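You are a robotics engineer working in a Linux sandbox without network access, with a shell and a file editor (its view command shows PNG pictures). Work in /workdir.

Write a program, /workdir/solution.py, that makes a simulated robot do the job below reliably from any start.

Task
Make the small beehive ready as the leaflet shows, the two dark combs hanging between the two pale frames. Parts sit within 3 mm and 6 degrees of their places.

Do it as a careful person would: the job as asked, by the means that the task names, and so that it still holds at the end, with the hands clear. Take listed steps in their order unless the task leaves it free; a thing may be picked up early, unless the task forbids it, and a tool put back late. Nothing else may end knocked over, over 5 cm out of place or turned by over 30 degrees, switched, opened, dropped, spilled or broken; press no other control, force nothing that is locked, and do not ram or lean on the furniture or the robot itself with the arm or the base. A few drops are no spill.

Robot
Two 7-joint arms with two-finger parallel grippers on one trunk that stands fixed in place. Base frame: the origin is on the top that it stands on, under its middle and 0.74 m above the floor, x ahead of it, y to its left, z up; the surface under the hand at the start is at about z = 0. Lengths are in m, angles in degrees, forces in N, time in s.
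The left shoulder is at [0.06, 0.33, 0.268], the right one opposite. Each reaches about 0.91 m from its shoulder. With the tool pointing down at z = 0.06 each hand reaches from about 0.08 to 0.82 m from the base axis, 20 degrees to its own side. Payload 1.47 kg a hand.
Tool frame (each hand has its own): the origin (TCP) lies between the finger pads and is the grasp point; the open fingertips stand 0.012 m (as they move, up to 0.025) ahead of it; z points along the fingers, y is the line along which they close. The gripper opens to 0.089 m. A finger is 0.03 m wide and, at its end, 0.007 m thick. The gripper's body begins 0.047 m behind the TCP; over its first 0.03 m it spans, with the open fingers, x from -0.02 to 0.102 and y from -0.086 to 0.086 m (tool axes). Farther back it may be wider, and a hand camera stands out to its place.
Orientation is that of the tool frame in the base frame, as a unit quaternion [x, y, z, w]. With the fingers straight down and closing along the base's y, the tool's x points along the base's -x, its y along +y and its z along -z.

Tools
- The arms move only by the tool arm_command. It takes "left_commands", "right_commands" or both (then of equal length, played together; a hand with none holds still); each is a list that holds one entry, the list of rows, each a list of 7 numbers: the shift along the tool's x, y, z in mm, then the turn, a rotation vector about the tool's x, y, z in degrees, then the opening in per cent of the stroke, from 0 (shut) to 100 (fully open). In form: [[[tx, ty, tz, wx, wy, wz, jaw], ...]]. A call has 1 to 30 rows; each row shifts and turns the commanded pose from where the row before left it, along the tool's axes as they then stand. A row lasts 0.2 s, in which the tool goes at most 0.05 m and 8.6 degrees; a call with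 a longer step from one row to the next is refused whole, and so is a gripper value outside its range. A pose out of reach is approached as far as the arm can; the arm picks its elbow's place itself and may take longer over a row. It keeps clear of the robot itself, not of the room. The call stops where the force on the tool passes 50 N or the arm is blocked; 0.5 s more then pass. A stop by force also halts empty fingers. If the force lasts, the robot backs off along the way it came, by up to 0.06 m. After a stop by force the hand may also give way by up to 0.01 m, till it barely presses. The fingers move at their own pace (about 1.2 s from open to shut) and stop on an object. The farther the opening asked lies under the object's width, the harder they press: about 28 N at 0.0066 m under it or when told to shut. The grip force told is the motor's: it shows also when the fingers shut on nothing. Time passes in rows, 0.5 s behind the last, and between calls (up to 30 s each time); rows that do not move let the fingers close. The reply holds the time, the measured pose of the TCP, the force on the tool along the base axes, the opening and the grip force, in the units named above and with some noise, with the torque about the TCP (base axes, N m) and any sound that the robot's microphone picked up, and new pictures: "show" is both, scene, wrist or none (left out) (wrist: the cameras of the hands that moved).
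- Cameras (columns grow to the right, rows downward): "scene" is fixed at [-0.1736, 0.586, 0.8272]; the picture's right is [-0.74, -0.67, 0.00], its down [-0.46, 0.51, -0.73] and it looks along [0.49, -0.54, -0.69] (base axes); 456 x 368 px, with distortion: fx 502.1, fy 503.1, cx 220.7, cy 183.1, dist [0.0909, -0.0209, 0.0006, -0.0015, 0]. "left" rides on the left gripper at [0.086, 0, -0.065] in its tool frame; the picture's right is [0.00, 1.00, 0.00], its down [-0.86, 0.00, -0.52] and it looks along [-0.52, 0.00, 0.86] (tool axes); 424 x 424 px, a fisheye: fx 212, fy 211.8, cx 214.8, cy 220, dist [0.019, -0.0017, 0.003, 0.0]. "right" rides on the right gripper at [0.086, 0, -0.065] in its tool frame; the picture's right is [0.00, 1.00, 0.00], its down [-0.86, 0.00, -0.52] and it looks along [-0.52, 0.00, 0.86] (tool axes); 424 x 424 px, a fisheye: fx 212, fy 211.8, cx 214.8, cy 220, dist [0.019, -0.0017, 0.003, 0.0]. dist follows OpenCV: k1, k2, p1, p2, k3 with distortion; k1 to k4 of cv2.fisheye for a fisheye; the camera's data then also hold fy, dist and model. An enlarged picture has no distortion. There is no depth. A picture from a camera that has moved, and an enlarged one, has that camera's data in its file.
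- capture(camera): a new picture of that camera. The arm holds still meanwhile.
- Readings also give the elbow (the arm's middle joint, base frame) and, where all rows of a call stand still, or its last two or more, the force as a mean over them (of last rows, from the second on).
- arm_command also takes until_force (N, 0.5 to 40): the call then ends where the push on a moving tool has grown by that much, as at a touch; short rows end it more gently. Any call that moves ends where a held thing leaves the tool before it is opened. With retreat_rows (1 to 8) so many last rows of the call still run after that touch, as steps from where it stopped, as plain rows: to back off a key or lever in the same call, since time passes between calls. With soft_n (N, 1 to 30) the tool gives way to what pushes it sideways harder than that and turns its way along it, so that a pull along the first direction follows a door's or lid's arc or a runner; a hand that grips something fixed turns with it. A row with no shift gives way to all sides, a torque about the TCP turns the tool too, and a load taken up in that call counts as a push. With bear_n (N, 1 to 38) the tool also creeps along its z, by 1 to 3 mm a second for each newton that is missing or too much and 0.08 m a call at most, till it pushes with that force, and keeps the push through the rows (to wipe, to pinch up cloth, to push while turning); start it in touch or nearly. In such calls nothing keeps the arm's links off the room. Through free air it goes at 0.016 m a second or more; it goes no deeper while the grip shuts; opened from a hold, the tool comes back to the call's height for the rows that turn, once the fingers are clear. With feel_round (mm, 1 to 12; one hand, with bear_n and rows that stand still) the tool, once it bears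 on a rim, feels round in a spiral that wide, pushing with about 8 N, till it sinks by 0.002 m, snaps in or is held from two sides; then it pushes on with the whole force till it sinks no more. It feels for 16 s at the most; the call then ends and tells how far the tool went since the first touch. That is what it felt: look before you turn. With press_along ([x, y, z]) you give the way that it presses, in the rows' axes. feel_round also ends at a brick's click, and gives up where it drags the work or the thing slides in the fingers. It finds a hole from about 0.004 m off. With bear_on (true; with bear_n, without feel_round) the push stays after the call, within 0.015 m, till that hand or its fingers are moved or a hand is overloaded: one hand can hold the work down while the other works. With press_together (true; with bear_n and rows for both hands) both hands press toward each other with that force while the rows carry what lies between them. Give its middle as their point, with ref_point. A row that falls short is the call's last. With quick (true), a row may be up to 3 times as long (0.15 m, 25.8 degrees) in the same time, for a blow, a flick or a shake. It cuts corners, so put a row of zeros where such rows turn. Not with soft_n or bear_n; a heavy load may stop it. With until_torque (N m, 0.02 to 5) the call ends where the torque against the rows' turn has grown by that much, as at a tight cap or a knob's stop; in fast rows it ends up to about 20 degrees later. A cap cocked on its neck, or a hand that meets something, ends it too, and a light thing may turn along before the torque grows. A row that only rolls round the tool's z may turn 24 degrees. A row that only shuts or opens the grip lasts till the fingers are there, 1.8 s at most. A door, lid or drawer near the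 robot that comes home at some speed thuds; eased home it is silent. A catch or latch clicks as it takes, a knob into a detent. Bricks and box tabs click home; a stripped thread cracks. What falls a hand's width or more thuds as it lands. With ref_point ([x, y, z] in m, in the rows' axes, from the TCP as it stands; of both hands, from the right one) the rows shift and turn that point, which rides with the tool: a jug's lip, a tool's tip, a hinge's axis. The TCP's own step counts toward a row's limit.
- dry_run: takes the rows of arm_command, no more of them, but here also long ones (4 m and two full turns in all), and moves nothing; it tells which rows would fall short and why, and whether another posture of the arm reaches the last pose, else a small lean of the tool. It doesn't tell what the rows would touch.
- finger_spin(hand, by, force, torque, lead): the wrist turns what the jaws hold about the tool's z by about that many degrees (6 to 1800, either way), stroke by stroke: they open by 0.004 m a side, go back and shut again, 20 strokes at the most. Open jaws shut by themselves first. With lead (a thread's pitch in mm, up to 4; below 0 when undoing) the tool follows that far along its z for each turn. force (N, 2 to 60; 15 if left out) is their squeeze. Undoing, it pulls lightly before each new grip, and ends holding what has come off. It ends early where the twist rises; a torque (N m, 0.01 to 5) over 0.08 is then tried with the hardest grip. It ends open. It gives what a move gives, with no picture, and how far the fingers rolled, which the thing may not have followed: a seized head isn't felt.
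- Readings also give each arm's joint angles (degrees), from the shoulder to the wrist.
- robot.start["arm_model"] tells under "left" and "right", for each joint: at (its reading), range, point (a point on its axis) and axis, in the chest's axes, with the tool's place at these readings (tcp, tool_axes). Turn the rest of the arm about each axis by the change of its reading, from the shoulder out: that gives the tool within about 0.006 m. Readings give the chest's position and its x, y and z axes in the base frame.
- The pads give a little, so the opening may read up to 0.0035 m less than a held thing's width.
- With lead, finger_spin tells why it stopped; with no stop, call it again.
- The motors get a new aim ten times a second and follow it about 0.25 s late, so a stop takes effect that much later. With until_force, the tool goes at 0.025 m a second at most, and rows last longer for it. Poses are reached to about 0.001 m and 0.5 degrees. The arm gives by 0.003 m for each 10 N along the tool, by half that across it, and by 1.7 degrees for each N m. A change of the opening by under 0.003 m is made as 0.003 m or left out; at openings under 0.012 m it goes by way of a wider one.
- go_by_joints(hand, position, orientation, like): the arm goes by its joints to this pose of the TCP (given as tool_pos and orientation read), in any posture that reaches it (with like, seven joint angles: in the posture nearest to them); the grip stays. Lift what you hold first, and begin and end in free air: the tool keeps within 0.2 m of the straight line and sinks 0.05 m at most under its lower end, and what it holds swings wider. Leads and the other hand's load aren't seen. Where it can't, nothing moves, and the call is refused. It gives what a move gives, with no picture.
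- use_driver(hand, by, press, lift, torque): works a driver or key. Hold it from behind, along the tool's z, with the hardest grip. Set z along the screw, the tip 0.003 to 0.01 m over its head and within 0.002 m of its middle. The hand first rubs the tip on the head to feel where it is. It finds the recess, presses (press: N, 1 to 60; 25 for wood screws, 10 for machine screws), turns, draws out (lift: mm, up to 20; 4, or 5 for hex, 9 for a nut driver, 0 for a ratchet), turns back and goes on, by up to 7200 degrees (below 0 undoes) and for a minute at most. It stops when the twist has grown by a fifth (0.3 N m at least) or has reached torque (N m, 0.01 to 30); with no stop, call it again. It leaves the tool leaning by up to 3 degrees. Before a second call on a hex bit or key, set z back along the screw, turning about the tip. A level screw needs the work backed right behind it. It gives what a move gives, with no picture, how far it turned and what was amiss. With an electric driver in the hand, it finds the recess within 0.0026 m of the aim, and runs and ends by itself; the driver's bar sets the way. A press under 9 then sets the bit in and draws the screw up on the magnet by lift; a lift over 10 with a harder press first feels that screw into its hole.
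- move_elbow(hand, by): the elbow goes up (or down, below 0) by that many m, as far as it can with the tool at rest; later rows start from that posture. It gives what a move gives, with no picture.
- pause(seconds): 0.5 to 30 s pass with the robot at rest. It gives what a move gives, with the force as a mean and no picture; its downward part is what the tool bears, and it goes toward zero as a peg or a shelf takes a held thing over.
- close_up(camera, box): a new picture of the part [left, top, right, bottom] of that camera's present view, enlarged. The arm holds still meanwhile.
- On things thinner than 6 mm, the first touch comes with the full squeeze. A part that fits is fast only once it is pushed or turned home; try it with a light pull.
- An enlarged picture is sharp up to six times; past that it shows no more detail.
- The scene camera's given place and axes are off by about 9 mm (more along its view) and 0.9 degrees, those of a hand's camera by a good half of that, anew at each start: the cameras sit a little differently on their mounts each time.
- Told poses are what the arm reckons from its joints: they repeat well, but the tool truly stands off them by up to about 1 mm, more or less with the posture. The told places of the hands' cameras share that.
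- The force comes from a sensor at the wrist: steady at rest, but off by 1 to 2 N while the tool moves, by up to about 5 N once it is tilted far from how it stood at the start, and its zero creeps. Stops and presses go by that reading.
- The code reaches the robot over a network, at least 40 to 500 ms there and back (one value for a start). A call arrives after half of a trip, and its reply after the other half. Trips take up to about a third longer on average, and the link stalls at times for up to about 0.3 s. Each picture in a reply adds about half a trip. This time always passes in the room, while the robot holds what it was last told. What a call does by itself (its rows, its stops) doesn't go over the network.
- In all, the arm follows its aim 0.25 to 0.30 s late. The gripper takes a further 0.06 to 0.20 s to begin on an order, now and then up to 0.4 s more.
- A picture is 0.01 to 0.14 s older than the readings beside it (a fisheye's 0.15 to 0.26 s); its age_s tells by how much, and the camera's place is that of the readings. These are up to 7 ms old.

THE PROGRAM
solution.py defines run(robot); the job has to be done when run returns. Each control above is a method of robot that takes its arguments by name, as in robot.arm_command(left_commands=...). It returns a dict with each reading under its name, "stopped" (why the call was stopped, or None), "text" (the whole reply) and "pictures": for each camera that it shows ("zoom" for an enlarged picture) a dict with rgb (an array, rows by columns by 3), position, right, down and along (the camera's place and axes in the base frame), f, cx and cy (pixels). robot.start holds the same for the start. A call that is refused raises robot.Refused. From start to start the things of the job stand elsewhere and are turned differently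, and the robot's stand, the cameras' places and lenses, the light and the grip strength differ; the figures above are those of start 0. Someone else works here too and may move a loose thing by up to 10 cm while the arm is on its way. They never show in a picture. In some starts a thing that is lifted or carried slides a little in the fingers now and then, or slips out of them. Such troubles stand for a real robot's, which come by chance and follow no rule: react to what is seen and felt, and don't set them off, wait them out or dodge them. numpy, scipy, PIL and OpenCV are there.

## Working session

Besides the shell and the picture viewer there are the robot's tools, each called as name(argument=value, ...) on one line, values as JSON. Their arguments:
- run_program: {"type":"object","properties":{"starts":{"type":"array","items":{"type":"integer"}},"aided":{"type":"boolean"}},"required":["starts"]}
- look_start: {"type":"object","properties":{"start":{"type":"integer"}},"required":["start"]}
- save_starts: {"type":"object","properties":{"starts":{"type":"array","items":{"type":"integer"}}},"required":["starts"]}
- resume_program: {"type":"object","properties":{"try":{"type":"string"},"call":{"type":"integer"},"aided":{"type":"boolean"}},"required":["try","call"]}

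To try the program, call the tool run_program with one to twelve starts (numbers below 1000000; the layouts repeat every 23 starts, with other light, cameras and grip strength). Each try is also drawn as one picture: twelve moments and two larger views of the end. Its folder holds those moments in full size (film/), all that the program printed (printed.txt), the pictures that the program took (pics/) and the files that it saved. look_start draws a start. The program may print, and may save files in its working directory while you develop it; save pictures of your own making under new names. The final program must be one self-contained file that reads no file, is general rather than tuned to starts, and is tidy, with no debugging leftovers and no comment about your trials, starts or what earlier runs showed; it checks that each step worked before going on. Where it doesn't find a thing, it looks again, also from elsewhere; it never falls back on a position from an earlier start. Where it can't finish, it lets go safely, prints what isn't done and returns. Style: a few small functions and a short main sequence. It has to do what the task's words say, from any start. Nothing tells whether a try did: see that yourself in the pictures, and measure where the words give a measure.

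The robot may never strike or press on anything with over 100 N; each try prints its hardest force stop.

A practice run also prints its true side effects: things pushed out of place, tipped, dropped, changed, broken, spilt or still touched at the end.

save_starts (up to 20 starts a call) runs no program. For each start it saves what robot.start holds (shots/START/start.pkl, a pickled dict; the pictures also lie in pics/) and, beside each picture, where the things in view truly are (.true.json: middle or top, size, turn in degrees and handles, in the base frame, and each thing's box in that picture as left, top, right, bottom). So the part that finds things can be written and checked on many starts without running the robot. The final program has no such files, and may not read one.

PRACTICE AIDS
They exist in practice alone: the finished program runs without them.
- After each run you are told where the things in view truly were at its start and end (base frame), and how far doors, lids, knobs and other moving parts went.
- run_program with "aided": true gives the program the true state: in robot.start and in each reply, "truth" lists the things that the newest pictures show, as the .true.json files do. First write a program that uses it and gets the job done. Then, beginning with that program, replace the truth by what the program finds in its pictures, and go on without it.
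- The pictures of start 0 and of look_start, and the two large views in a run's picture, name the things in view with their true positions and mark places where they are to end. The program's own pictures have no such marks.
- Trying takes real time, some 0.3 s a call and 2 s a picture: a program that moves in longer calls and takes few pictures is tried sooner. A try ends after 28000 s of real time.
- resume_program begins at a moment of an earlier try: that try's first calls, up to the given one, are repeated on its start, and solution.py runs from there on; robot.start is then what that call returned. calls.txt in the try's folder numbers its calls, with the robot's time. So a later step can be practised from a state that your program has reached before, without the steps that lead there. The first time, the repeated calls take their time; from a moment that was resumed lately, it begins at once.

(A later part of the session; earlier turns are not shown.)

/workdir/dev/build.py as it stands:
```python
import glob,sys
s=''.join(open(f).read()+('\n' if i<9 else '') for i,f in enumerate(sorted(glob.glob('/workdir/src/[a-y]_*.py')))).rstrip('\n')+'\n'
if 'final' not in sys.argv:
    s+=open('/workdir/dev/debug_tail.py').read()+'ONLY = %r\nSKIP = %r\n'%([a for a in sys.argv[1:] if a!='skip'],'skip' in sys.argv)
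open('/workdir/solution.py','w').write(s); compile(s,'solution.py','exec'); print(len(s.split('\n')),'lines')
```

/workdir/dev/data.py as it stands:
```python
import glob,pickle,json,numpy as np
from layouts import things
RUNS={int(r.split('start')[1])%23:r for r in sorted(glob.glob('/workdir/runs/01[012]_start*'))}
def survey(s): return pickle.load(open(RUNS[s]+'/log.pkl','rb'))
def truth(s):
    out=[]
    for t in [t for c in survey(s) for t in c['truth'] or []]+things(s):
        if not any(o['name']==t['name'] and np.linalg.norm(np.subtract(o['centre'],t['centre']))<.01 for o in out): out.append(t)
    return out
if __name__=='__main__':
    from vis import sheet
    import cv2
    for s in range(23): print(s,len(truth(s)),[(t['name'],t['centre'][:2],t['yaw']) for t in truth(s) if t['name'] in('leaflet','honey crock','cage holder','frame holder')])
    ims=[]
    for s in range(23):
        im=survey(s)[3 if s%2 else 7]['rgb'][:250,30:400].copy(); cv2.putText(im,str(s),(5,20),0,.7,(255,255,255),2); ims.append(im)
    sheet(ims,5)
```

```bash
cd /workdir/dev; cat debug_tail.py; echo ------; cat drop_tail.py; echo ------; cat logs.py; echo ------; cat core.py; echo -----; cat ev.py; python3 build.py skip
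```

```text
# ================================================================ development logging
import pickle, time, traceback, sys
np.set_printoptions(linewidth=200, suppress=True, precision=1)
_L = dict(views=[], fits=[], lines=[]); _S = dict(clock=0, bench=None, truth=None, depth=0)
def _show(T): return np.r_[T[:3, 3], Rotation.from_matrix(T[:3, :3]).as_euler('ZYX', degrees=True)].round(1)
def _say(*a): _L['lines'].append('%6.1f ' % _S['clock'] + ' '.join(map(str, a)))
_NM = {'pale frame': 'foundation frame', 'comb': 'comb frame', 'float': 'cork float', 'roof': 'hive roof'}
def _watch(arm, truth):
    p = arm.load
    if not p: _S[arm.name] = None; return
    tr = [t for t in truth if t['name'] == _NM.get(p.name, p.name)]
    if not tr: return
    t = min(tr, key=lambda t: norm(np.multiply(t['centre'], 1000) - p.middle)); c = apply(inv(arm.T), np.multiply(t['centre'], 1000))
    old = _S.get(arm.name)
    if old is None or old[0] is not p or norm(c - old[1]) > 2.2:
        _S[arm.name] = p, c
        if old and old[0] is p: _say('SLIP', p.name, 'by', c - old[1], 'tilt', t['tilt'], 'dyaw %.0f' % wrap(t['yaw'] - _show(p.T)[3], min(p.shape.period, 180)), 'z %.0f' % (1000 * t['centre'][2]))
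_call = Arm.call
def _call2(self, control, **kw):
    load, self.load = self.load, None
    try: r = _call(self, control, **kw)
    finally: self.load = load
    _S['clock'] = r['clock']
    if r.get('truth'): _S['truth'] = r['truth']; _watch(self, r['truth'])
    if control in ('arm_command', 'go_by_joints'):
        rows = kw.get(self.name + '_commands', [[]])[0]
        sound = [l for l in r['text'].split('\n') if 'sound' in l.lower() or 'heard' in l.lower()]
        _say('   ', self.name[0], control[:2], len(rows), kw.get('until_force', ''), _show(self.T), 'gap %.1f' % self.gap, 'F', np.array(r[self.name + '_contact_force']),
             np.degrees(self.angles).round().astype(int) if control[0] == 'g' else '', 'STOP ' + r['stopped'].replace('the force on the tool changed by as much as was asked', 'touch').replace('stopped in ', '').split(';')[0] if r['stopped'] else '', *sound)
    if self.load and self.gap < self.grasp.width / 2: raise Trouble("it slipped out of the fingers")
    return r
Arm.call = _call2
_vinit = View.__init__
def _vinit2(self, picture, camera, hand):
    _vinit(self, picture, camera, hand); self.n = len(_L['views'])
    p = dict(picture); p['rgb'] = cv2.imencode('.png', np.ascontiguousarray(p['rgb']))[1]
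    arm = next((a for a in (_S['bench'].arms if _S['bench'] else []) if a.camera is camera), None)
    _L['views'].append(dict(picture=p, T=hand.T, gap=arm.gap if arm else 89, arm=arm and arm.name, clock=_S['clock'], truth=_S['truth']))
View.__init__ = _vinit2
_names = {id(v): k for k, v in list(globals().items()) if isinstance(v, Shape)}
_fit = fit
def fit(thing, views, spread, others=(), axes=None, effort=60, camera=None):
    T0 = thing.T; m0 = [v.camera.mount for v in views]
    q = _fit(thing, views, spread, others, axes, effort, camera)
    if not _S['depth']:
        A = shift(*apply(T0, thing.shape.middle)) if axes is None else axes
        _say('fit#%d%s' % (len(_L['fits']), '*' if effort else ''), thing.name, [v.n for v in views], 'share %.2f' % q, 'd', between(A, thing.T @ inv(T0) @ A), 'at', _show(thing.T),
             between(np.eye(4), camera.mount).round(2) if camera else '')
        _L['fits'].append(dict(name=thing.name, shape=_names.get(id(thing.shape), 'HOLDER'), T0=T0, T=thing.T, views=[v.n for v in views], spread=spread, axes=axes, effort=effort, told=[(v.told, v.hand.T) for v in views], share=q, m0=m0,
            mounts=[v.camera.mount for v in views], tables=[v.camera.table for v in views], others=[(o.name, _names.get(id(o.shape)), o.T) for o in others if o is not thing]))
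    return q
_find = find
def find(thing, views, *a, **k):
    _S['depth'] += 1; t = time.process_time()
    try: q = _find(thing, views, *a, **k)
    finally: _S['depth'] -= 1
    _say('find', thing.name, 'share %.2f' % q, None if thing.local is None else _show(thing.T), '%.1fs' % (time.process_time() - t)); return q
_tinit = Trouble.__init__
def _tinit2(self, *a): _tinit(self, *a); _say('TROUBLE', *a)
Trouble.__init__ = _tinit2
_binit = Bench.__init__
def _binit2(self, robot):
    _binit(self, robot); _S['bench'] = self
    if ONLY: self.parts = [p for p in self.parts if p.name.split()[-1] in ONLY]
Bench.__init__ = _binit2
_install = Bench.install
def _install2(self, part):
    _S['part'] = part.name; _say('=====', part.name, None if part.local is None else _show(part.T))
    try: _install(self, part)
    except Trouble:
        if part is self.slide and not any(a.load for a in self.arms) and SKIP: return
        raise
    e = min((between(p, inv(part.base.T) @ part.T) for p in part.places), key=lambda e: abs(e[5])); _say('done', part.name, e)
Bench.install = _install2
_run = run
class _Spy:
    def __init__(s, robot): s.r = robot
    def __getattr__(s, k):
        f = getattr(s.r, k)
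        if k not in ('capture', 'close_up'): return f
        def g(**kw):
            r = f(**kw); _S['truth'] = r.get('truth'); return r
        return g
def run(robot):
    try: _run(_Spy(robot))
    except Exception as e:
        _say(traceback.format_exc() if not isinstance(e, Trouble) else ''); print('ENDED', repr(e), traceback.format_exc().split('\n')[-5:-2] if not isinstance(e, Trouble) else '')
    finally:
        pickle.dump(_L, open('log.pkl', 'wb')); open('log.txt', 'w').write('\n'.join(_L['lines']) + '\n')
------

# ================================================================ data: let parts fall and look at them
_L['drops'] = []
def _drop(bench, part, rng):
    if part is bench.slide:
        _, arm, grasp, *_ = choose_handover(bench.arms, part.T, part.base.T @ part.places[0], bench.others(part))
    else:
        goals = [shift(z=part.fall) @ part.base.T @ p for p in part.places]
        _, arm, grasp, _ = choose(bench.arms, part.shape, part.T, GRASPS[part.shape], goals, bench.others(part))
    if arm is None: return
    bench.park(bench.partner(arm)); bench.take(arm, part, grasp)
    height = (lifted(arm.T, inv(part.local), part.shape) - arm.T)[2, 3]
    a = arm.T
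    if rng.random() < 0.5:
        arm.slide((0, 0, 24), 4); arm.slide((0, 0, rng.uniform(0.5, 1) * height - 24), 12); way = np.array([0, 0, 12.])
    else:
        bench.lift(arm); way = (bench.hive.middle - part.middle) * (1, 1, 0)
        arm.slide(way * rng.uniform(0, 0.8), 30); way = way / norm(way) * 25
    at = part.middle; arm.load = None; arm.opening = min(89, grasp.width + 12)
    arm.slide(way * 3, norm(way) + 1); arm.grip(89); part.carrier = part.local = None
    arm.slide((0, 0, 30))
    n0 = len(_L['views']); bench.survey(); n1 = len(_L['views'])
    tr = [t for v in _L['views'][n0:n1] for t in v['truth'] or [] if t['name'] == _NM.get(part.name, part.name)]
    near = at + way * 1.5
    if tr:
        known = [o.middle for o in bench.others() if o.name == part.name]
        tr = [t for t in tr if all(norm(np.multiply(t['centre'], 1000) - k) > 6 for k in known)]
    t = min(tr, key=lambda t: norm((np.multiply(t['centre'], 1000) - near)[:2])) if tr else None
    if t:
        c = np.multiply(t['centre'], 1000) + rng.uniform(-20, 20, 3)
        bearing = np.degrees(np.arctan2(*(c - arm.chain.shoulder)[1::-1]))
        for yaw, height in ((80, 270), (180, 210), (280, 270)):
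            goal = shift(*c[:2], height) @ down(bearing + yaw) @ shift(x=-20)
            if strain(arm.chain, [goal], arm.gap, bench.others()) < np.inf:
                with suppress(Trouble):
                    bench.travel(arm, goal); arm.look(c + np.array(list(product((-90, 90), repeat=3))))
    _L['drops'].append(dict(name=part.name, shape=_names[id(part.shape)], at=at, way=way, survey=list(range(n0, n1)), close=list(range(n1, len(_L['views']))), truth=t, arm=arm.name,
        mounts={a.name: a.camera.mount for a in bench.arms}, tables={a.name: a.camera.table for a in bench.arms}, others=[(o.name, _names.get(id(o.shape)), o.T) for o in bench.others()]))
    print(part.name, t and (t['centre'], t['tilt']))
def _run(robot):
    bench = Bench(robot); bench.find_all()
    rng = np.random.default_rng(int(abs(bench.hive.T[0, 3]) * 1000))
    for part in (bench.roof, bench.crown, bench.cage, bench.bung, bench.slide, bench.floats[0], bench.trough, bench.excluder, bench.frames[rng.integers(1, 3)], bench.frames[3 * rng.integers(0, 2)]):
        if part.shape in (ROOF, CROWN) and rng.random() < 0.6: continue
        try: _drop(bench, part, rng)
        except Trouble as trouble:
            print(part.name, trouble); bench.draw_back()
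------
from core import *
import pickle,os
def rundir(r,s): return glob.glob('/workdir/runs/%03d_start%d'%(int(r),int(s)))[0]
def load(r,s): return pickle.load(open(rundir(r,s)+'/log.pkl','rb'))
def mkview(L,n,mount,table,cam=None):
    v=L['views'][n]; p=dict(v['picture']); p['rgb']=cv2.imdecode(p['rgb'],1)
    if cam is None: cam=Camera(); cam.mount,cam.table=mount,table
    return View(p,cam,hand_at(v['T'],v['gap'])[0])
def mkfit(L,i):
    f=L['fits'][i]; V=[mkview(L,n,m,t) for n,m,t in zip(f['views'],f['mounts'],f['tables'])]
    for v,(told,hand) in zip(V,f.get('told',[])): v.told=told; v.hand.T=hand
    return Thing(f['name'],globals()[f['shape']],f['T']),V,[Thing(n,globals()[s] if s else fingers_shape(50),T) for n,s,T in f['others']],f
if __name__=='__main__':
    L=load(*sys.argv[1:3]); ims=[]; k=float(os.environ.get('K',1))
    for a in sys.argv[3:]:
        if a[0]=='v': ims.append(cv2.resize(mkview(L,int(a[1:]),np.eye(4),None).rgb,None,fx=k,fy=k,interpolation=cv2.INTER_CUBIC)); continue
        fs=[mkfit(L,int(i)) for i in a.split('+')]
        ims.append(overlay(fs[0][1][-1],[f[0] for f in fs],k,[o for o in fs[0][2] if o.name not in [f[0].name for f in fs]]))
    sheet(ims,int(os.environ.get('C',3)))
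------
import glob,sys
for f in sorted(glob.glob('/workdir/src/[a-y]_*.py')): exec(compile(open(f).read(),f,'exec'))
np.set_printoptions(linewidth=200,suppress=True,precision=2)
from PIL import Image
def sheet(ims,cols,out='/workdir/pics/a.png'):
    ims=list(ims); h=max(i.shape[0] for i in ims); w=max(i.shape[1] for i in ims)
    W=np.zeros((h*((len(ims)+cols-1)//cols),w*min(cols,len(ims)),3),np.uint8)
    for n,i in enumerate(ims): W[n//cols*h:n//cols*h+i.shape[0],n%cols*w:n%cols*w+i.shape[1]]=i
    Image.fromarray(W).save(out)
def overlay(v,things,k=1.5,others=()):
    im=cv2.resize(v.rgb,None,fx=k,fy=k,interpolation=cv2.INTER_CUBIC)
    for t,c in zip(things,[(255,0,255),(0,255,255),(0,0,255)]*9):
        for p in (Trace(t,v,[o for o in (*things,*others) if o is not t]).pixels+.5)*k-.5: cv2.circle(im,tuple((p*16).astype(int)),10,c,-1,cv2.LINE_AA,4)
    return im
def show(T): return np.r_[T[:3,3],Rotation.from_matrix(T[:3,:3]).as_euler('ZYX',degrees=True)].round(2)
-----
from logs import *
import re
def events(r,s):
    L=load(r,s); ev=[]; part=''
    for l in L['lines']:
        if '=====' in l: part=' '.join(re.findall('[a-z]+',l.split('=====')[1]))
        if re.search('TROUBLE|SLIP',l) and 'refused' not in l or re.search(r'STOP (?!row \d+ \(\w+ hand\): touch)',l): ev.append((float(l.split()[0]),part.split()[-1:] ,re.sub(' +',' ',l.strip().split(' ',1)[1])[-110:]))
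    last={}
    for v in L['views']:
        for t in v['truth'] or []:
            n=t['name']
            if n in('cork float','comb frame','foundation frame','cherry jar'): continue
            c=np.multiply(t['centre'],1000)
            if n in last and (norm(c-last[n][0])>2.5 or abs(wrap(t['yaw']-last[n][1],360))>2.5) and c[2]<last[n][0][2]+3 and abs(c[2]-last[n][0][2])<10 and (n in('hive box','frame holder','leaflet','cage holder','honey crock') or c[2]<55 and c[2]!=42):
                ev.append((v['clock'],[],'MOVED %s %s %.0f since %.0f'%(n,(c-last[n][0]).round(),wrap(t['yaw']-last[n][1],360),last[n][2])))
            last[n]=c,t['yaw'],v['clock']
    print('---',s,'end %.0f'%float(L['lines'][-1].split()[0]))
    prev=None
    for t,p,e in sorted(ev,key=lambda e:e[0]):
        if e!=prev: print('%5.0f'%t,*p,e)
        prev=e
if __name__=='__main__':
    r=int(sys.argv[1])
    for s in sys.argv[2:] or sorted(int(d.split('start')[1]) for d in glob.glob('/workdir/runs/%03d_*'%r)): events(r,s)
1466 lines
```

run_program(starts=[52,68,63,56,77,49,58,59,62,64,65,53], aided=true)

```text
start 52: the program ran to its end; ended at 918 s after 566 calls; force stops 0; side effects: none; picture: runs/029_start52/film.png
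truly, at the start (base frame, m): hive box middle [0.217, 0.088, 0.06], turned -103.0 degrees; foundation frame middle [0.291, 0.305, 0.062], turned -92.0 degrees; comb frame middle [0.294, 0.385, 0.062], turned -92.0 degrees; comb frame middle [0.29, 0.265, 0.062], turned -92.0 degrees; foundation frame middle [0.293, 0.345, 0.062], turned -92.0 degrees; queen excluder middle [0.295, 0.433, 0.061], turned -92.0 degrees; entrance slide middle [0.183, 0.403, 0.005], turned 57.0 degrees; feeder trough middle [0.209, 0.593, 0.049], turned 175.0 degrees; cork float middle [0.419, 0.119, 0.045], turned -28.0 degrees; cork float middle [0.35, 0.534, 0.045], turned -101.0 degrees; crown board middle [0.291, -0.19, 0.012], turned -91.0 degrees; queen cage middle [0.266, -0.419, 0.027], turned -60.0 degrees; feed bung middle [0.113, -0.133, 0.01], turned 141.0 degrees; hive roof middle [0.453, -0.215, 0.029], turned 90.0 degrees; frame holder middle [0.293, 0.365, 0.051], turned -92.0 degrees; leaflet middle [0.665, 0.116, 0.133], turned -91.0 degrees
truly, at the end (base frame, m): hive box middle [0.217, 0.088, 0.06], turned -103.0 degrees; comb frame middle [0.243, 0.132, 0.066], turned -103.0 degrees; feeder trough middle [0.212, 0.006, 0.061], turned -103.0 degrees; cork float middle [0.188, 0.012, 0.061], turned 77.0 degrees; crown board middle [0.231, 0.084, 0.124], turned -103.0 degrees; feed bung middle [0.211, 0.005, 0.123], turned 129.0 degrees; hive roof middle [0.232, 0.085, 0.135], turned -103.0 degrees; cherry jar middle [0.265, -1.04, 0.041], turned -10.0 degrees

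start 68: the program ran to its end; ended at 1115 s after 638 calls; force stops 0; side effects: none; picture: runs/029_start68/film.png
truly, at the start (base frame, m): hive box middle [0.311, 0.199, 0.06], turned -88.0 degrees; foundation frame middle [0.228, 0.454, 0.062], turned -117.0 degrees; comb frame middle [0.265, 0.526, 0.062], turned -117.0 degrees; comb frame middle [0.21, 0.419, 0.062], turned -117.0 degrees; foundation frame middle [0.247, 0.49, 0.062], turned -117.0 degrees; queen excluder middle [0.287, 0.568, 0.061], turned -117.0 degrees; entrance slide middle [0.185, 0.267, 0.005], turned 90.0 degrees; feeder trough middle [0.458, 0.456, 0.049], turned -97.0 degrees; cork float middle [0.489, 0.239, 0.045], turned -170.0 degrees; cork float middle [0.448, 0.568, 0.045], turned 162.0 degrees; crown board middle [0.192, -0.053, 0.012], turned -173.0 degrees; queen cage middle [0.374, -0.17, 0.027], turned 141.0 degrees; feed bung middle [0.286, -0.172, 0.01], turned 52.0 degrees; hive roof middle [0.508, -0.114, 0.029], turned 87.0 degrees; cage holder middle [0.282, -0.245, 0.025], turned -90.0 degrees; frame holder middle [0.256, 0.508, 0.051], turned -117.0 degrees
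truly, at the end (base frame, m): hive box middle [0.307, 0.2, 0.06], turned -87.0 degrees; entrance slide middle [0.241, 0.236, 0.042], turned -87.0 degrees; hive roof middle [0.322, 0.202, 0.135], turned -87.0 degrees; cherry jar middle [0.265, -0.94, 0.041], turned -10.0 degrees; boiler thermometer middle [0.39, -0.98, 0.102], turned -90.0 degrees; cherry jar middle [0.265, -1.03, 0.041], turned -50.0 degrees

start 63: the program ran to its end; ended at 534 s after 342 calls; force stops 0; side effects: none; picture: runs/029_start63/film.png
truly, at the start (base frame, m): hive box middle [0.226, -0.253, 0.06], turned -90.0 degrees; foundation frame middle [0.171, -0.035, 0.062], turned -74.0 degrees; comb frame middle [0.149, 0.042, 0.062], turned -74.0 degrees; comb frame middle [0.182, -0.073, 0.062], turned -74.0 degrees; foundation frame middle [0.16, 0.003, 0.062], turned -74.0 degrees; queen excluder middle [0.135, 0.088, 0.061], turned -74.0 degrees; entrance slide middle [0.137, 0.183, 0.005], turned -138.0 degrees; feeder trough middle [0.445, -0.258, 0.049], turned 126.0 degrees; cork float middle [0.41, -0.085, 0.045], turned -148.0 degrees; cork float middle [0.319, 0.093, 0.045], turned 50.0 degrees; crown board middle [0.173, -0.48, 0.012], turned -172.0 degrees; queen cage middle [0.155, -0.616, 0.027], turned -17.0 degrees; feed bung middle [0.264, -0.767, 0.01], turned -128.0 degrees; hive roof middle [0.42, -0.596, 0.029], turned 84.0 degrees; leaflet middle [0.621, -0.192, 0.133], turned -92.0 degrees; frame holder middle [0.154, 0.023, 0.051], turned -74.0 degrees
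truly, at the end (base frame, m): hive box middle [0.226, -0.253, 0.06], turned -90.0 degrees; foundation frame middle [0.171, -0.035, 0.062], turned -74.0 degrees; comb frame middle [0.149, 0.042, 0.062], turned -74.0 degrees; comb frame middle [0.182, -0.073, 0.062], turned -74.0 degrees; foundation frame middle [0.16, 0.003, 0.062], turned -74.0 degrees; queen excluder middle [0.24, -0.301, 0.061], turned -90.0 degrees; entrance slide middle [0.137, 0.183, 0.005], turned -138.0 degrees; feeder trough middle [0.241, -0.334, 0.061], turned 90.0 degrees; cork float middle [0.216, -0.333, 0.061], turned -90.0 degrees; cork float middle [0.319, 0.093, 0.045], turned 50.0 degrees; crown board middle [0.173, -0.48, 0.012], turned -172.0 degrees; queen cage middle [0.155, -0.616, 0.027], turned -17.0 degrees; feed bung middle [0.264, -0.767, 0.01], turned -128.0 degrees; hive roof middle [0.42, -0.596, 0.029], turned 84.0 degrees; cage holder middle [0.232, -0.695, 0.025], turned -90.0 degrees
float: no arm can reach it
float: no arm can reach it
float: no arm can reach it
float: no arm can reach it
float: no arm can reach it
float: it is not where it was
Stopped: it is not where it was. Not done: float, pale frame, comb, comb, pale frame, entrance slide, crown board, feed bung, queen cage, roof

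start 56: the program ran to its end; ended at 809 s after 551 calls; force stops 0; side effects: none; picture: runs/029_start56/film.png
truly, at the start (base frame, m): hive box middle [0.345, -0.215, 0.06], turned -170.0 degrees; foundation frame middle [0.213, 0.004, 0.062], turned -74.0 degrees; comb frame middle [0.191, 0.081, 0.062], turned -74.0 degrees; comb frame middle [0.224, -0.035, 0.062], turned -74.0 degrees; foundation frame middle [0.202, 0.042, 0.062], turned -74.0 degrees; queen excluder middle [0.178, 0.127, 0.061], turned -74.0 degrees; entrance slide middle [0.464, 0.229, 0.005], turned -141.0 degrees; feeder trough middle [0.46, 0.022, 0.049], turned -176.0 degrees; cork float middle [0.475, -0.071, 0.045], turned 99.0 degrees; cork float middle [0.175, 0.281, 0.045], turned 47.0 degrees; crown board middle [0.275, -0.49, 0.012], turned -90.0 degrees; queen cage middle [0.242, -0.67, 0.027], turned -75.0 degrees; feed bung middle [0.11, -0.518, 0.01], turned 7.0 degrees; hive roof middle [0.447, -0.528, 0.029], turned -86.0 degrees; frame holder middle [0.197, 0.061, 0.051], turned -74.0 degrees; leaflet middle [0.689, -0.191, 0.133], turned -90.0 degrees
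truly, at the end (base frame, m): hive box middle [0.345, -0.215, 0.06], turned -170.0 degrees; foundation frame middle [0.431, -0.215, 0.066], turned -171.0 degrees; comb frame middle [0.395, -0.221, 0.066], turned -171.0 degrees; comb frame middle [0.36, -0.227, 0.066], turned 10.0 degrees; foundation frame middle [0.324, -0.234, 0.066], turned 9.0 degrees; entrance slide middle [0.373, -0.145, 0.042], turned -170.0 degrees; feeder trough middle [0.267, -0.243, 0.061], turned 9.0 degrees; cork float middle [0.271, -0.268, 0.061], turned -171.0 degrees; crown board middle [0.348, -0.229, 0.124], turned -170.0 degrees; feed bung middle [0.267, -0.243, 0.123], turned 79.0 degrees; hive roof middle [0.347, -0.229, 0.135], turned 10.0 degrees; cage holder middle [0.283, -0.645, 0.025], turned -90.0 degrees

start 77: the program ran to its end; ended at 847 s after 488 calls; force stops 0; side effects: none; picture: runs/029_start77/film.png
truly, at the start (base frame, m): hive box middle [0.278, -0.025, 0.06], turned 4.0 degrees; foundation frame middle [0.29, 0.199, 0.062], turned -103.0 degrees; comb frame middle [0.308, 0.277, 0.062], turned -103.0 degrees; comb frame middle [0.282, 0.16, 0.062], turned -103.0 degrees; foundation frame middle [0.299, 0.238, 0.062], turned -103.0 degrees; queen excluder middle [0.319, 0.323, 0.061], turned -103.0 degrees; entrance slide middle [0.329, 0.485, 0.005], turned -140.0 degrees; feeder trough middle [0.224, 0.48, 0.049], turned -54.0 degrees; cork float middle [0.473, -0.006, 0.045], turned -124.0 degrees; cork float middle [0.465, 0.204, 0.045], turned -60.0 degrees; crown board middle [0.287, -0.286, 0.012], turned -89.0 degrees; hive roof middle [0.468, -0.302, 0.029], turned -90.0 degrees; leaflet middle [0.643, 0.099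, 0.133], turned -89.0 degrees; frame holder middle [0.304, 0.257, 0.051], turned -103.0 degrees
truly, at the end (base frame, m): hive box middle [0.278, -0.025, 0.06], turned 4.0 degrees; foundation frame middle [0.29, 0.199, 0.062], turned -103.0 degrees; comb frame middle [0.308, 0.277, 0.062], turned -103.0 degrees; comb frame middle [0.282, 0.16, 0.062], turned -103.0 degrees; foundation frame middle [0.3, -0.007, 0.066], turned 4.0 degrees; queen excluder middle [0.325, -0.007, 0.061], turned -176.0 degrees; entrance slide middle [0.329, 0.485, 0.005], turned -140.0 degrees; feeder trough middle [0.358, -0.005, 0.061], turned -176.0 degrees; cork float middle [0.357, 0.019, 0.061], turned -86.0 degrees; cork float middle [0.36, -0.03, 0.061], turned 4.0 degrees; crown board middle [0.287, -0.286, 0.012], turned -89.0 degrees; queen cage middle [0.108, -0.446, 0.027], turned 50.0 degrees; feed bung middle [0.117, -0.216, 0.01], turned -89.0 degrees; hive roof middle [0.468, -0.302, 0.029], turned -90.0 degrees
comb: it slipped out of the fingers
comb: it is not where it was
comb: it is not where it was
comb: the grip missed
comb: the grip missed
comb: it is not where it was
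Stopped: it is not where it was. Not done: comb, comb, pale frame, entrance slide, crown board, feed bung, queen cage, roof

start 49: the program ran to its end; ended at 984 s after 602 calls; force stops 0; side effects: none; picture: runs/029_start49/film.png
truly, at the start (base frame, m): hive box middle [0.331, -0.246, 0.06], turned -15.0 degrees; foundation frame middle [0.229, -0.024, 0.062], turned -72.0 degrees; comb frame middle [0.204, 0.052, 0.062], turned -72.0 degrees; comb frame middle [0.241, -0.062, 0.062], turned -72.0 degrees; foundation frame middle [0.216, 0.014, 0.062], turned -72.0 degrees; queen excluder middle [0.19, 0.098, 0.061], turned -72.0 degrees; entrance slide middle [0.45, 0.036, 0.005], turned 93.0 degrees; feeder trough middle [0.403, 0.304, 0.049], turned -73.0 degrees; cork float middle [0.402, -0.063, 0.045], turned -23.0 degrees; cork float middle [0.393, 0.109, 0.045], turned -54.0 degrees; crown board middle [0.183, -0.473, 0.012], turned -176.0 degrees; queen cage middle [0.201, -0.591, 0.027], turned -139.0 degrees; feed bung middle [0.274, -0.743, 0.01], turned 105.0 degrees; hive roof middle [0.512, -0.576, 0.029], turned -97.0 degrees; leaflet middle [0.661, -0.141, 0.133], turned -91.0 degrees; cage holder middle [0.282, -0.645, 0.025], turned -90.0 degrees
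truly, at the end (base frame, m): hive box middle [0.329, -0.247, 0.06], turned -14.0 degrees; entrance slide middle [0.275, -0.299, 0.042], turned -14.0 degrees; crown board middle [0.333, -0.234, 0.124], turned -14.0 degrees; queen cage middle [0.302, -0.227, 0.106], turned -44.0 degrees; feed bung middle [0.412, -0.255, 0.123], turned -178.0 degrees; hive roof middle [0.333, -0.234, 0.135], turned 165.0 degrees; cage holder middle [0.282, -0.645, 0.025], turned -90.0 degrees
roof: it slipped out of the fingers

start 58: the program ran to its end; ended at 1062 s after 545 calls; force stops 0; side effects: none; picture: runs/029_start58/film.png
truly, at the start (base frame, m): hive box middle [0.246, 0.094, 0.06], turned -28.0 degrees; foundation frame middle [0.335, 0.336, 0.062], turned -87.0 degrees; comb frame middle [0.331, 0.416, 0.062], turned -87.0 degrees; comb frame middle [0.337, 0.296, 0.062], turned -87.0 degrees; foundation frame middle [0.333, 0.376, 0.062], turned -87.0 degrees; queen excluder middle [0.329, 0.464, 0.061], turned -87.0 degrees; entrance slide middle [0.305, 0.586, 0.005], turned -132.0 degrees; feeder trough middle [0.467, 0.09, 0.049], turned 143.0 degrees; cork float middle [0.167, 0.438, 0.045], turned -81.0 degrees; cork float middle [0.475, 0.488, 0.045], turned 148.0 degrees; crown board middle [0.275, -0.19, 0.012], turned -90.0 degrees; queen cage middle [0.116, -0.216, 0.027], turned 128.0 degrees; feed bung middle [0.27, -0.41, 0.01], turned -114.0 degrees; hive roof middle [0.457, -0.209, 0.029], turned -100.0 degrees; frame holder middle [0.332, 0.396, 0.051], turned -87.0 degrees; leaflet middle [0.649, 0.236, 0.133], turned -89.0 degrees
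truly, at the end (base frame, m): hive box middle [0.247, 0.094, 0.06], turned -28.0 degrees; foundation frame middle [0.178, 0.147, 0.066], turned -28.0 degrees; comb frame middle [0.242, 0.112, 0.066], turned -28.0 degrees; comb frame middle [0.21, 0.129, 0.066], turned -28.0 degrees; foundation frame middle [0.274, 0.095, 0.066], turned -28.0 degrees; feeder trough middle [0.326, 0.068, 0.061], turned 152.0 degrees; crown board middle [0.253, 0.107, 0.124], turned -28.0 degrees; queen cage middle [0.227, 0.122, 0.106], turned 104.0 degrees; feed bung middle [0.326, 0.069, 0.123], turned -109.0 degrees; hive roof middle [0.254, 0.107, 0.135], turned 152.0 degrees; cherry jar middle [0.265, -1.04, 0.041], turned -10.0 degrees

start 59: the program ran to its end; ended at 768 s after 451 calls; force stops 0; side effects: none; picture: runs/029_start59/film.png
truly, at the start (base frame, m): hive box middle [0.248, 0.117, 0.06], turned 25.0 degrees; foundation frame middle [0.274, 0.362, 0.062], turned -73.0 degrees; comb frame middle [0.25, 0.439, 0.062], turned -73.0 degrees; comb frame middle [0.285, 0.324, 0.062], turned -73.0 degrees; foundation frame middle [0.262, 0.401, 0.062], turned -73.0 degrees; queen excluder middle [0.236, 0.485, 0.061], turned -73.0 degrees; entrance slide middle [0.53, 0.446, 0.005], turned 165.0 degrees; feeder trough middle [0.461, 0.342, 0.049], turned -14.0 degrees; cork float middle [0.437, 0.625, 0.045], turned 128.0 degrees; cork float middle [0.566, 0.536, 0.045], turned -16.0 degrees; crown board middle [0.285, -0.186, 0.012], turned -83.0 degrees; queen cage middle [0.154, -0.081, 0.027], turned -46.0 degrees; feed bung middle [0.166, -0.192, 0.01], turned 112.0 degrees; hive roof middle [0.466, -0.198, 0.029], turned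 -86.0 degrees; frame holder middle [0.256, 0.42, 0.051], turned -73.0 degrees; leaflet middle [0.672, 0.176, 0.133], turned -89.0 degrees
truly, at the end (base frame, m): hive box middle [0.248, 0.117, 0.06], turned 25.0 degrees; foundation frame middle [0.274, 0.362, 0.062], turned -73.0 degrees; comb frame middle [0.249, 0.449, 0.065], turned -68.0 degrees; comb frame middle [0.285, 0.324, 0.062], turned -73.0 degrees; foundation frame middle [0.262, 0.139, 0.066], turned -155.0 degrees; queen excluder middle [0.286, 0.15, 0.061], turned -155.0 degrees; entrance slide middle [0.53, 0.446, 0.005], turned 165.0 degrees; feeder trough middle [0.315, 0.164, 0.061], turned -155.0 degrees; cork float middle [0.325, 0.14, 0.061], turned 115.0 degrees; cork float middle [0.304, 0.187, 0.061], turned 25.0 degrees; crown board middle [0.285, -0.186, 0.012], turned -83.0 degrees; queen cage middle [0.154, -0.081, 0.027], turned -46.0 degrees; feed bung middle [0.166, -0.192, 0.01], turned 112.0 degrees; hive roof middle [0.466, -0.198, 0.029], turned -86.0 degrees; cherry jar middle [0.265, -1.04, 0.041], turned -10.0 degrees
comb: it slipped out of the fingers
comb: it is not where it was
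comb: it is not where it was
comb: it is not where it was
comb: it is not where it was
comb: it is not where it was
Stopped: it is not where it was. Not done: comb, comb, pale frame, entrance slide, crown board, feed bung, queen cage, roof

start 62: the program ran to its end; ended at 1215 s after 697 calls; force stops 0; side effects: none; picture: runs/029_start62/film.png
truly, at the start (base frame, m): hive box middle [0.321, -0.018, 0.06], turned -1.0 degrees; foundation frame middle [0.243, 0.16, 0.062], turned -82.0 degrees; comb frame middle [0.231, 0.239, 0.062], turned -82.0 degrees; comb frame middle [0.249, 0.12, 0.062], turned -82.0 degrees; foundation frame middle [0.237, 0.199, 0.062], turned -82.0 degrees; queen excluder middle [0.224, 0.286, 0.061], turned -82.0 degrees; entrance slide middle [0.459, 0.131, 0.005], turned 41.0 degrees; feeder trough middle [0.326, 0.457, 0.049], turned 46.0 degrees; cork float middle [0.439, 0.254, 0.045], turned -157.0 degrees; cork float middle [0.355, 0.368, 0.045], turned -90.0 degrees; crown board middle [0.263, -0.266, 0.012], turned -87.0 degrees; queen cage middle [0.177, -0.527, 0.027], turned 155.0 degrees; feed bung middle [0.178, -0.443, 0.01], turned 110.0 degrees; hive roof middle [0.538, -0.327, 0.029], turned -168.0 degrees; frame holder middle [0.234, 0.219, 0.051], turned -82.0 degrees; leaflet middle [0.615, 0.058, 0.133], turned -89.0 degrees
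truly, at the end (base frame, m): hive box middle [0.321, -0.018, 0.06], turned -1.0 degrees; entrance slide middle [0.28, -0.08, 0.042], turned -1.0 degrees; crown board middle [0.321, -0.004, 0.124], turned -1.0 degrees; queen cage middle [0.213, -0.47, 0.01], turned 29.0 degrees; feed bung middle [0.403, -0.005, 0.123], turned 79.0 degrees; hive roof middle [0.538, -0.327, 0.029], turned -168.0 degrees
queen cage: it slipped out of the fingers
queen cage: it is not to be seen
queen cage: it is not to be seen
queen cage: it is not to be seen
queen cage: it is not where it was
queen cage: it is not where it was
Stopped: it is not where it was. Not done: queen cage, roof

start 64: the program ran to its end; ended at 824 s after 543 calls; force stops 0; side effects: none; picture: runs/029_start64/film.png
truly, at the start (base frame, m): hive box middle [0.337, -0.234, 0.06], turned -9.0 degrees; foundation frame middle [0.257, -0.036, 0.062], turned -93.0 degrees; comb frame middle [0.261, 0.044, 0.062], turned -93.0 degrees; comb frame middle [0.255, -0.076, 0.062], turned -93.0 degrees; foundation frame middle [0.259, 0.004, 0.062], turned -93.0 degrees; queen excluder middle [0.264, 0.092, 0.061], turned -93.0 degrees; entrance slide middle [0.271, 0.207, 0.005], turned -64.0 degrees; feeder trough middle [0.414, 0.036, 0.049], turned 18.0 degrees; cork float middle [0.091, -0.156, 0.045], turned 56.0 degrees; cork float middle [0.084, -0.041, 0.045], turned -86.0 degrees; crown board middle [0.079, -0.492, 0.012], turned -4.0 degrees; queen cage middle [0.168, -0.376, 0.027], turned -99.0 degrees; feed bung middle [0.273, -0.752, 0.01], turned 143.0 degrees; hive roof middle [0.405, -0.607, 0.029], turned 89.0 degrees; leaflet middle [0.601, -0.208, 0.133],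 turned -88.0 degrees; frame holder middle [0.26, 0.024, 0.051], turned -93.0 degrees
truly, at the end (base frame, m): hive box middle [0.335, -0.237, 0.06], turned -8.0 degrees; foundation frame middle [0.359, -0.226, 0.066], turned -9.0 degrees; comb frame middle [0.287, -0.215, 0.066], turned -8.0 degrees; comb frame middle [0.325, -0.221, 0.066], turned -8.0 degrees; foundation frame middle [0.253, -0.21, 0.066], turned 172.0 degrees; queen excluder middle [0.383, -0.229, 0.061], turned -8.0 degrees; entrance slide middle [0.286, -0.294, 0.042], turned -8.0 degrees; feeder trough middle [0.417, -0.234, 0.061], turned -8.0 degrees; cork float middle [0.414, -0.258, 0.061], turned 82.0 degrees; cork float middle [0.42, -0.21, 0.061], turned -9.0 degrees; crown board middle [0.336, -0.223, 0.124], turned -8.0 degrees; queen cage middle [0.304, -0.22, 0.106], turned 8.0 degrees; hive roof middle [0.338, -0.223, 0.135], turned 172.0 degrees; cage holder middle [0.232, -0.695, 0.025], turned -90.0 degrees

start 65: the program ran to its end; ended at 968 s after 557 calls; force stops 0; side effects: none; picture: runs/029_start65/film.png
truly, at the start (base frame, m): hive box middle [0.326, -0.096, 0.06], turned 165.0 degrees; foundation frame middle [0.265, 0.101, 0.062], turned -91.0 degrees; comb frame middle [0.266, 0.181, 0.062], turned -91.0 degrees; comb frame middle [0.264, 0.061, 0.062], turned -91.0 degrees; foundation frame middle [0.265, 0.141, 0.062], turned -91.0 degrees; queen excluder middle [0.267, 0.229, 0.061], turned -91.0 degrees; entrance slide middle [0.421, 0.353, 0.005], turned 104.0 degrees; feeder trough middle [0.467, 0.098, 0.049], turned 114.0 degrees; cork float middle [0.075, 0.087, 0.045], turned 80.0 degrees; cork float middle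 [0.293, 0.428, 0.045], turned 141.0 degrees; crown board middle [0.22, -0.36, 0.012], turned 91.0 degrees; queen cage middle [0.379, -0.594, 0.027], turned -91.0 degrees; feed bung middle [0.344, -0.443, 0.01], turned -164.0 degrees; hive roof middle [0.507, -0.409, 0.029], turned -77.0 degrees; frame holder middle [0.266, 0.161, 0.051], turned -91.0 degrees; leaflet middle [0.664, 0.04, 0.133], turned -82.0 degrees
truly, at the end (base frame, m): hive box middle [0.326, -0.095, 0.06], turned 165.0 degrees; foundation frame middle [0.3, -0.103, 0.066], turned 165.0 degrees; comb frame middle [0.37, -0.123, 0.066], turned 165.0 degrees; comb frame middle [0.335, -0.112, 0.066], turned 165.0 degrees; foundation frame middle [0.404, -0.132, 0.066], turned 165.0 degrees; queen excluder middle [0.277, -0.096, 0.061], turned -15.0 degrees; entrance slide middle [0.381, -0.044, 0.042], turned 165.0 degrees; feeder trough middle [0.244, -0.089, 0.061], turned 165.0 degrees; cork float middle [0.25, -0.064, 0.061], turned -15.0 degrees; cork float middle [0.237, -0.114, 0.061], turned -105.0 degrees; crown board middle [0.323, -0.11, 0.124], turned 165.0 degrees; queen cage middle [0.353, -0.119, 0.106], turned -135.0 degrees; feed bung middle [0.245, -0.089, 0.123], turned 3.0 degrees; hive roof middle [0.323, -0.11, 0.135], turned -15.0 degrees

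start 53: the program ran to its end; ended at 1075 s after 657 calls; force stops 0; side effects: none; picture: runs/029_start53/film.png
truly, at the start (base frame, m): hive box middle [0.314, 0.2, 0.06], turned -164.0 degrees; foundation frame middle [0.28, 0.42, 0.062], turned -90.0 degrees; comb frame middle [0.28, 0.5, 0.062], turned -90.0 degrees; comb frame middle [0.28, 0.38, 0.062], turned -90.0 degrees; foundation frame middle [0.28, 0.46, 0.062], turned -90.0 degrees; queen excluder middle [0.28, 0.548, 0.061], turned -90.0 degrees; entrance slide middle [0.174, 0.472, 0.005], turned -176.0 degrees; feeder trough middle [0.412, 0.416, 0.049], turned -11.0 degrees; cork float middle [0.484, 0.596, 0.045], turned 93.0 degrees; cork float middle [0.502, 0.367, 0.045], turned -124.0 degrees; crown board middle [0.271, -0.065, 0.012], turned -91.0 degrees; queen cage middle [0.054, 0.079, 0.027], turned -138.0 degrees; feed bung middle [0.365, -0.347, 0.01], turned -174.0 degrees; hive roof middle [0.47, -0.11, 0.029], turned -103.0 degrees; frame holder middle [0.28, 0.48, 0.051], turned -90.0 degrees
truly, at the end (base frame, m): hive box middle [0.314, 0.2, 0.06], turned -164.0 degrees; entrance slide middle [0.174, 0.472, 0.005], turned -176.0 degrees; hive roof middle [0.317, 0.186, 0.135], turned 16.0 degrees; cherry jar middle [0.265, -0.94, 0.041], turned -10.0 degrees; boiler thermometer middle [0.39, -0.98, 0.102], turned -90.0 degrees; cherry jar middle [0.265, -1.03, 0.041], turned -50.0 degrees
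entrance slide: no arm can reach it
entrance slide: no arm can reach it
entrance slide: no arm can reach it
entrance slide: no arm can reach it
entrance slide: no arm can reach it
entrance slide: no arm can reach it
```

```bash
cd /workdir/dev; export OMP_NUM_THREADS=1; python3 ev.py 29 2>&1 | cut -c1-170
```

```text
--- 49 end 984
  536 frame SLIP pale frame by [1.5 0.8 1.5] tilt 1 dyaw 0 z 198
  592 slide SLIP entrance slide by [0.8 0.1 3.6] tilt 36 dyaw -0 z 252
  691 board SLIP crown board by [-1.1 0.2 3.7] tilt 24 dyaw -0 z 412
  871 roof SLIP roof by [ 0.3 -4.4 73.9] tilt 0 dyaw 0 z 29
  871 roof  -576.2 138.7 -97.1 0.4 179.9] gap 0.0 F [-0.6 -0.7 0.7] STOP row 5 (right hand): the held thing left the tool
  871 roof TROUBLE it slipped out of the fingers
  881 MOVED hive roof [5. 0. 0.] 0 since 862
--- 52 end 918
--- 53 end 1075
  540 slide TROUBLE no arm can reach it
--- 56 end 809
  704 bung  179.9] gap 35.7 F [-0.3 0.2 -0.2] STOP row 2 (right hand): it sank and bears again, or is held from two sides
--- 58 end 1062
--- 59 end 768
  415 comb SLIP comb by [ 1.8 -10.5 125.9] tilt 7 dyaw 5 z 65
  415 comb .6 16.8 0. 179.8] gap 0.0 F [-0.2 -0.5 -0.1] STOP row 10 (left hand): the held thing left the tool heard: thud
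  415 comb TROUBLE it slipped out of the fingers
  480 comb TROUBLE it is not where it was
--- 62 end 1214
  640 slide SLIP entrance slide by [-2.2 -0.7 2.4] tilt 53 dyaw 0 z 210
  904 cage SLIP queen cage by [-95.3 -0.3 193.1] tilt 84 dyaw -9 z 11
  904 cage 0 F [-0.2 0. -0.1] [ -9 -34 0 145 0 69 12] STOP stopped (right hand): the held thing left the tool heard: thud
  904 cage TROUBLE it slipped out of the fingers
  958 cage TROUBLE it is not to be seen
 1136 cage TROUBLE it is not where it was
--- 63 end 534
  250 float TROUBLE no arm can reach it
  524 float TROUBLE it is not where it was
--- 64 end 824
  768 MOVED hive box [-2. -3.  0.] 1 since 747
--- 65 end 968
  898 cage 7 179.4] gap 24.1 F [-0.3 0.1 1. ] STOP row 2 (right hand): it sank and bears again, or is held from two sides
--- 68 end 1115
  650 MOVED entrance slide [ 304. -179.    0.] -75 since 605
 1043 MOVED hive box [-4.  0.  0.] 1 since 1010
--- 77 end 847
  208 trough SLIP feeder trough by [-0.3 -0.2 5.6] tilt 1 dyaw -0 z 228
  437 comb SLIP comb by [ 0.7 0.4 80.9] tilt 0 dyaw -0 z 62
  437 comb 277.4 195.2 -12.7 0.3 -179.7] gap 0.0 F [-0.2 -0.4 -0.2] STOP row 6 (right hand): the held thing left the tool
  437 comb TROUBLE it slipped out of the fingers
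  512 comb TROUBLE it is not where it was
  665 comb TROUBLE the grip missed
  837 comb TROUBLE it is not where it was
```

```bash
cd /workdir/dev; export OMP_NUM_THREADS=1; cat lg; grep -n "find\|=====" ../runs/029_start63/log.txt | head -24 | cut -c1-150; echo; grep "find\|=====" ../runs/029_start53/log.txt | head -14 | cut -c1-150; cat t_plan.py | head -50
```

```text
#!/bin/bash
# lg RUN START FROM TO [pattern-to-drop]
sed 's/  */ /g; s/\[ /[/g; s/ \]/]/g' /workdir/runs/$(printf %03d $1)_start$2/log.txt | awk -v a=$3 -v b=$4 '$1>=a && $1<=b' | grep -Ev "${5:-fit#}" | cut -c1-${W:-140}
19:  50.9 find hive share 0.64 [ 234.7 -253.    -5.9  -90.     0.     0. ] 2.6s
20:  50.9 find leaflet share 0.65 [ 615.2 -194.7   -1.6  -92.     0.     0. ] 2.1s
41:  82.4 find stocked holder share 0.55 [154.9  22.5   0.4 -73.9   0.    0. ] 2.2s
42:  82.4 find roof share 0.83 [ 420.2 -597.    -1.2   84.3    0.     0. ] 1.3s
43:  82.4 find crown board share 0.83 [ 173.3 -480.4    0.4 -172.4    0.     0. ] 1.9s
44:  82.4 find feeder trough share 0.66 [ 445.1 -258.6    1.   126.5    0.     0. ] 1.1s
45:  82.4 find entrance slide share 0.74 [ 147.2  154.6   -2.9 -138.3    0.    71. ] 1.6s
46:  82.4 find queen cage share 0.67 [ 155.4 -616.7   -0.5    2.1    0.     0. ] 0.6s
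47:  82.4 find float share 0.46 [410.  -84.7  -3.1  29.8   0.    0. ] 1.8s
48:  82.4 find float share 0.45 [198.   79.    1.6  69.5   0.    0. ] 1.7s
49:  82.4 find feed bung share 0.78 [ 263.6 -768.    -0.1   -1.4    0.     0. ] 0.6s
50:  82.4 find cage stand share 0.69 [ 234.2 -696.1   -1.   -90.8    0.     0. ] 1.6s
51:  82.4 ===== queen excluder [136.2  87.4  12.  -73.9   0.    0. ]
114: 153.4 ===== feeder trough [ 445.1 -258.6    1.   126.5    0.     0. ]
174: 201.6 ===== float [410.  -84.7  -3.1  29.8   0.    0. ]
234: 250.5 ===== float [198.   79.    1.6  69.5   0.    0. ]
391: 400.0 find float share 0.52 [185.9  74.    0.1  30.2   0.    0. ] 2.0s
494: 503.9 find float share 0.51 [160.1 101.2  -6.1  18.6   0.    0. ] 2.1s

  56.1 find hive share 0.60 [ 321.4  183.9    4.5 -164.2    0.     0. ] 2.4s
  56.1 find leaflet share 0.67 [676.8 303.    5.  -82.7   0.    0. ] 2.2s
 100.8 find stocked holder share 0.67 [280.2 480.1  -0.8 -90.1   0.    0. ] 2.2s
 100.8 find roof share 0.73 [ 469.4 -110.    -0.6   77.     0.     0. ] 1.3s
 100.8 find crown board share 0.82 [271.  -65.1   0.6 -91.    0.    0. ] 2.0s
 100.8 find feeder trough share 0.64 [412.5 416.3  -0.2 -10.5   0.    0. ] 1.5s
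 100.8 find entrance slide share 0.81 [ 175.3  441.7    1.2 -176.2    0.    71. ] 1.7s
 100.8 find queen cage share 0.71 [53.8 79.3 -1.   2.7  0.   0. ] 0.6s
 100.8 find float share 0.85 [483.8 595.9  -1.   92.3   0.    0. ] 1.7s
 100.8 find float share 0.77 [501.7 366.9  -0.8  56.2   0.    0. ] 1.4s
 100.8 find feed bung share 0.78 [ 364.8 -346.6   -0.1   -2.2    0.     0. ] 0.6s
 100.8 find cage stand share 0.63 [ 285.1 -244.8   -0.3  -89.9    0.     0. ] 1.6s
 100.8 ===== queen excluder [280.3 547.6  12.  -90.1   0.    0. ]
 178.8 ===== feeder trough [412.5 416.3  -0.2 -10.5   0.    0. ]
from core import *
from data import truth
import pickle,time,sys
st=pickle.load(open('/workdir/shots/0/start.pkl','rb'))
class R: start=st
SH={'hive box':'hive','frame holder':'holder','hive roof':'roof','crown board':'crown','leaflet':'leaflet','feeder trough':'trough','entrance slide':'slide','queen cage':'cage','feed bung':'bung','cage holder':'cage_stand','queen excluder':'excluder'}
def bench(s):
    B=Bench(R); [setattr(p,'carrier',None) for p in B.parts]; L={'cork float':list(B.floats),'comb frame':B.frames[1:3],'foundation frame':B.frames[::3]}
    for t in truth(s):
        th=getattr(B,SH[t['name']]) if t['name'] in SH else L[t['name']].pop() if t['name'] in L else None
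        if th: th.T=shift(t['centre'][0]*1000,t['centre'][1]*1000,max(0,t["foot_top_z"][0])*1000*(th is not B.slide))@turn('z',t['yaw'])@(shift(0,14.5) if th is B.hive else th.shape.rests[s==20 and th is B.slide])
    return B
def upto(B,last):
    for p in B.parts[:B.parts.index(last)]: p.T=p.base.T@p.places[0]
if __name__=='__main__':
  for s in map(int,sys.argv[1:] or range(23)):
    B=bench(s); upto(B,B.slide); t0=time.time()
    c,g,e,a,k,T=choose_handover(B.arms,B.slide.T,B.hive.T@B.slide.places[0],B.others(B.slide))
    print(s,round(c,1) ,*((g.name,SIDE_EDGES.index(e),e.cost,GRASPS[SLIDE].index(k),show(T)) if g else ()),round(time.time()-t0,1),flush=True)
```

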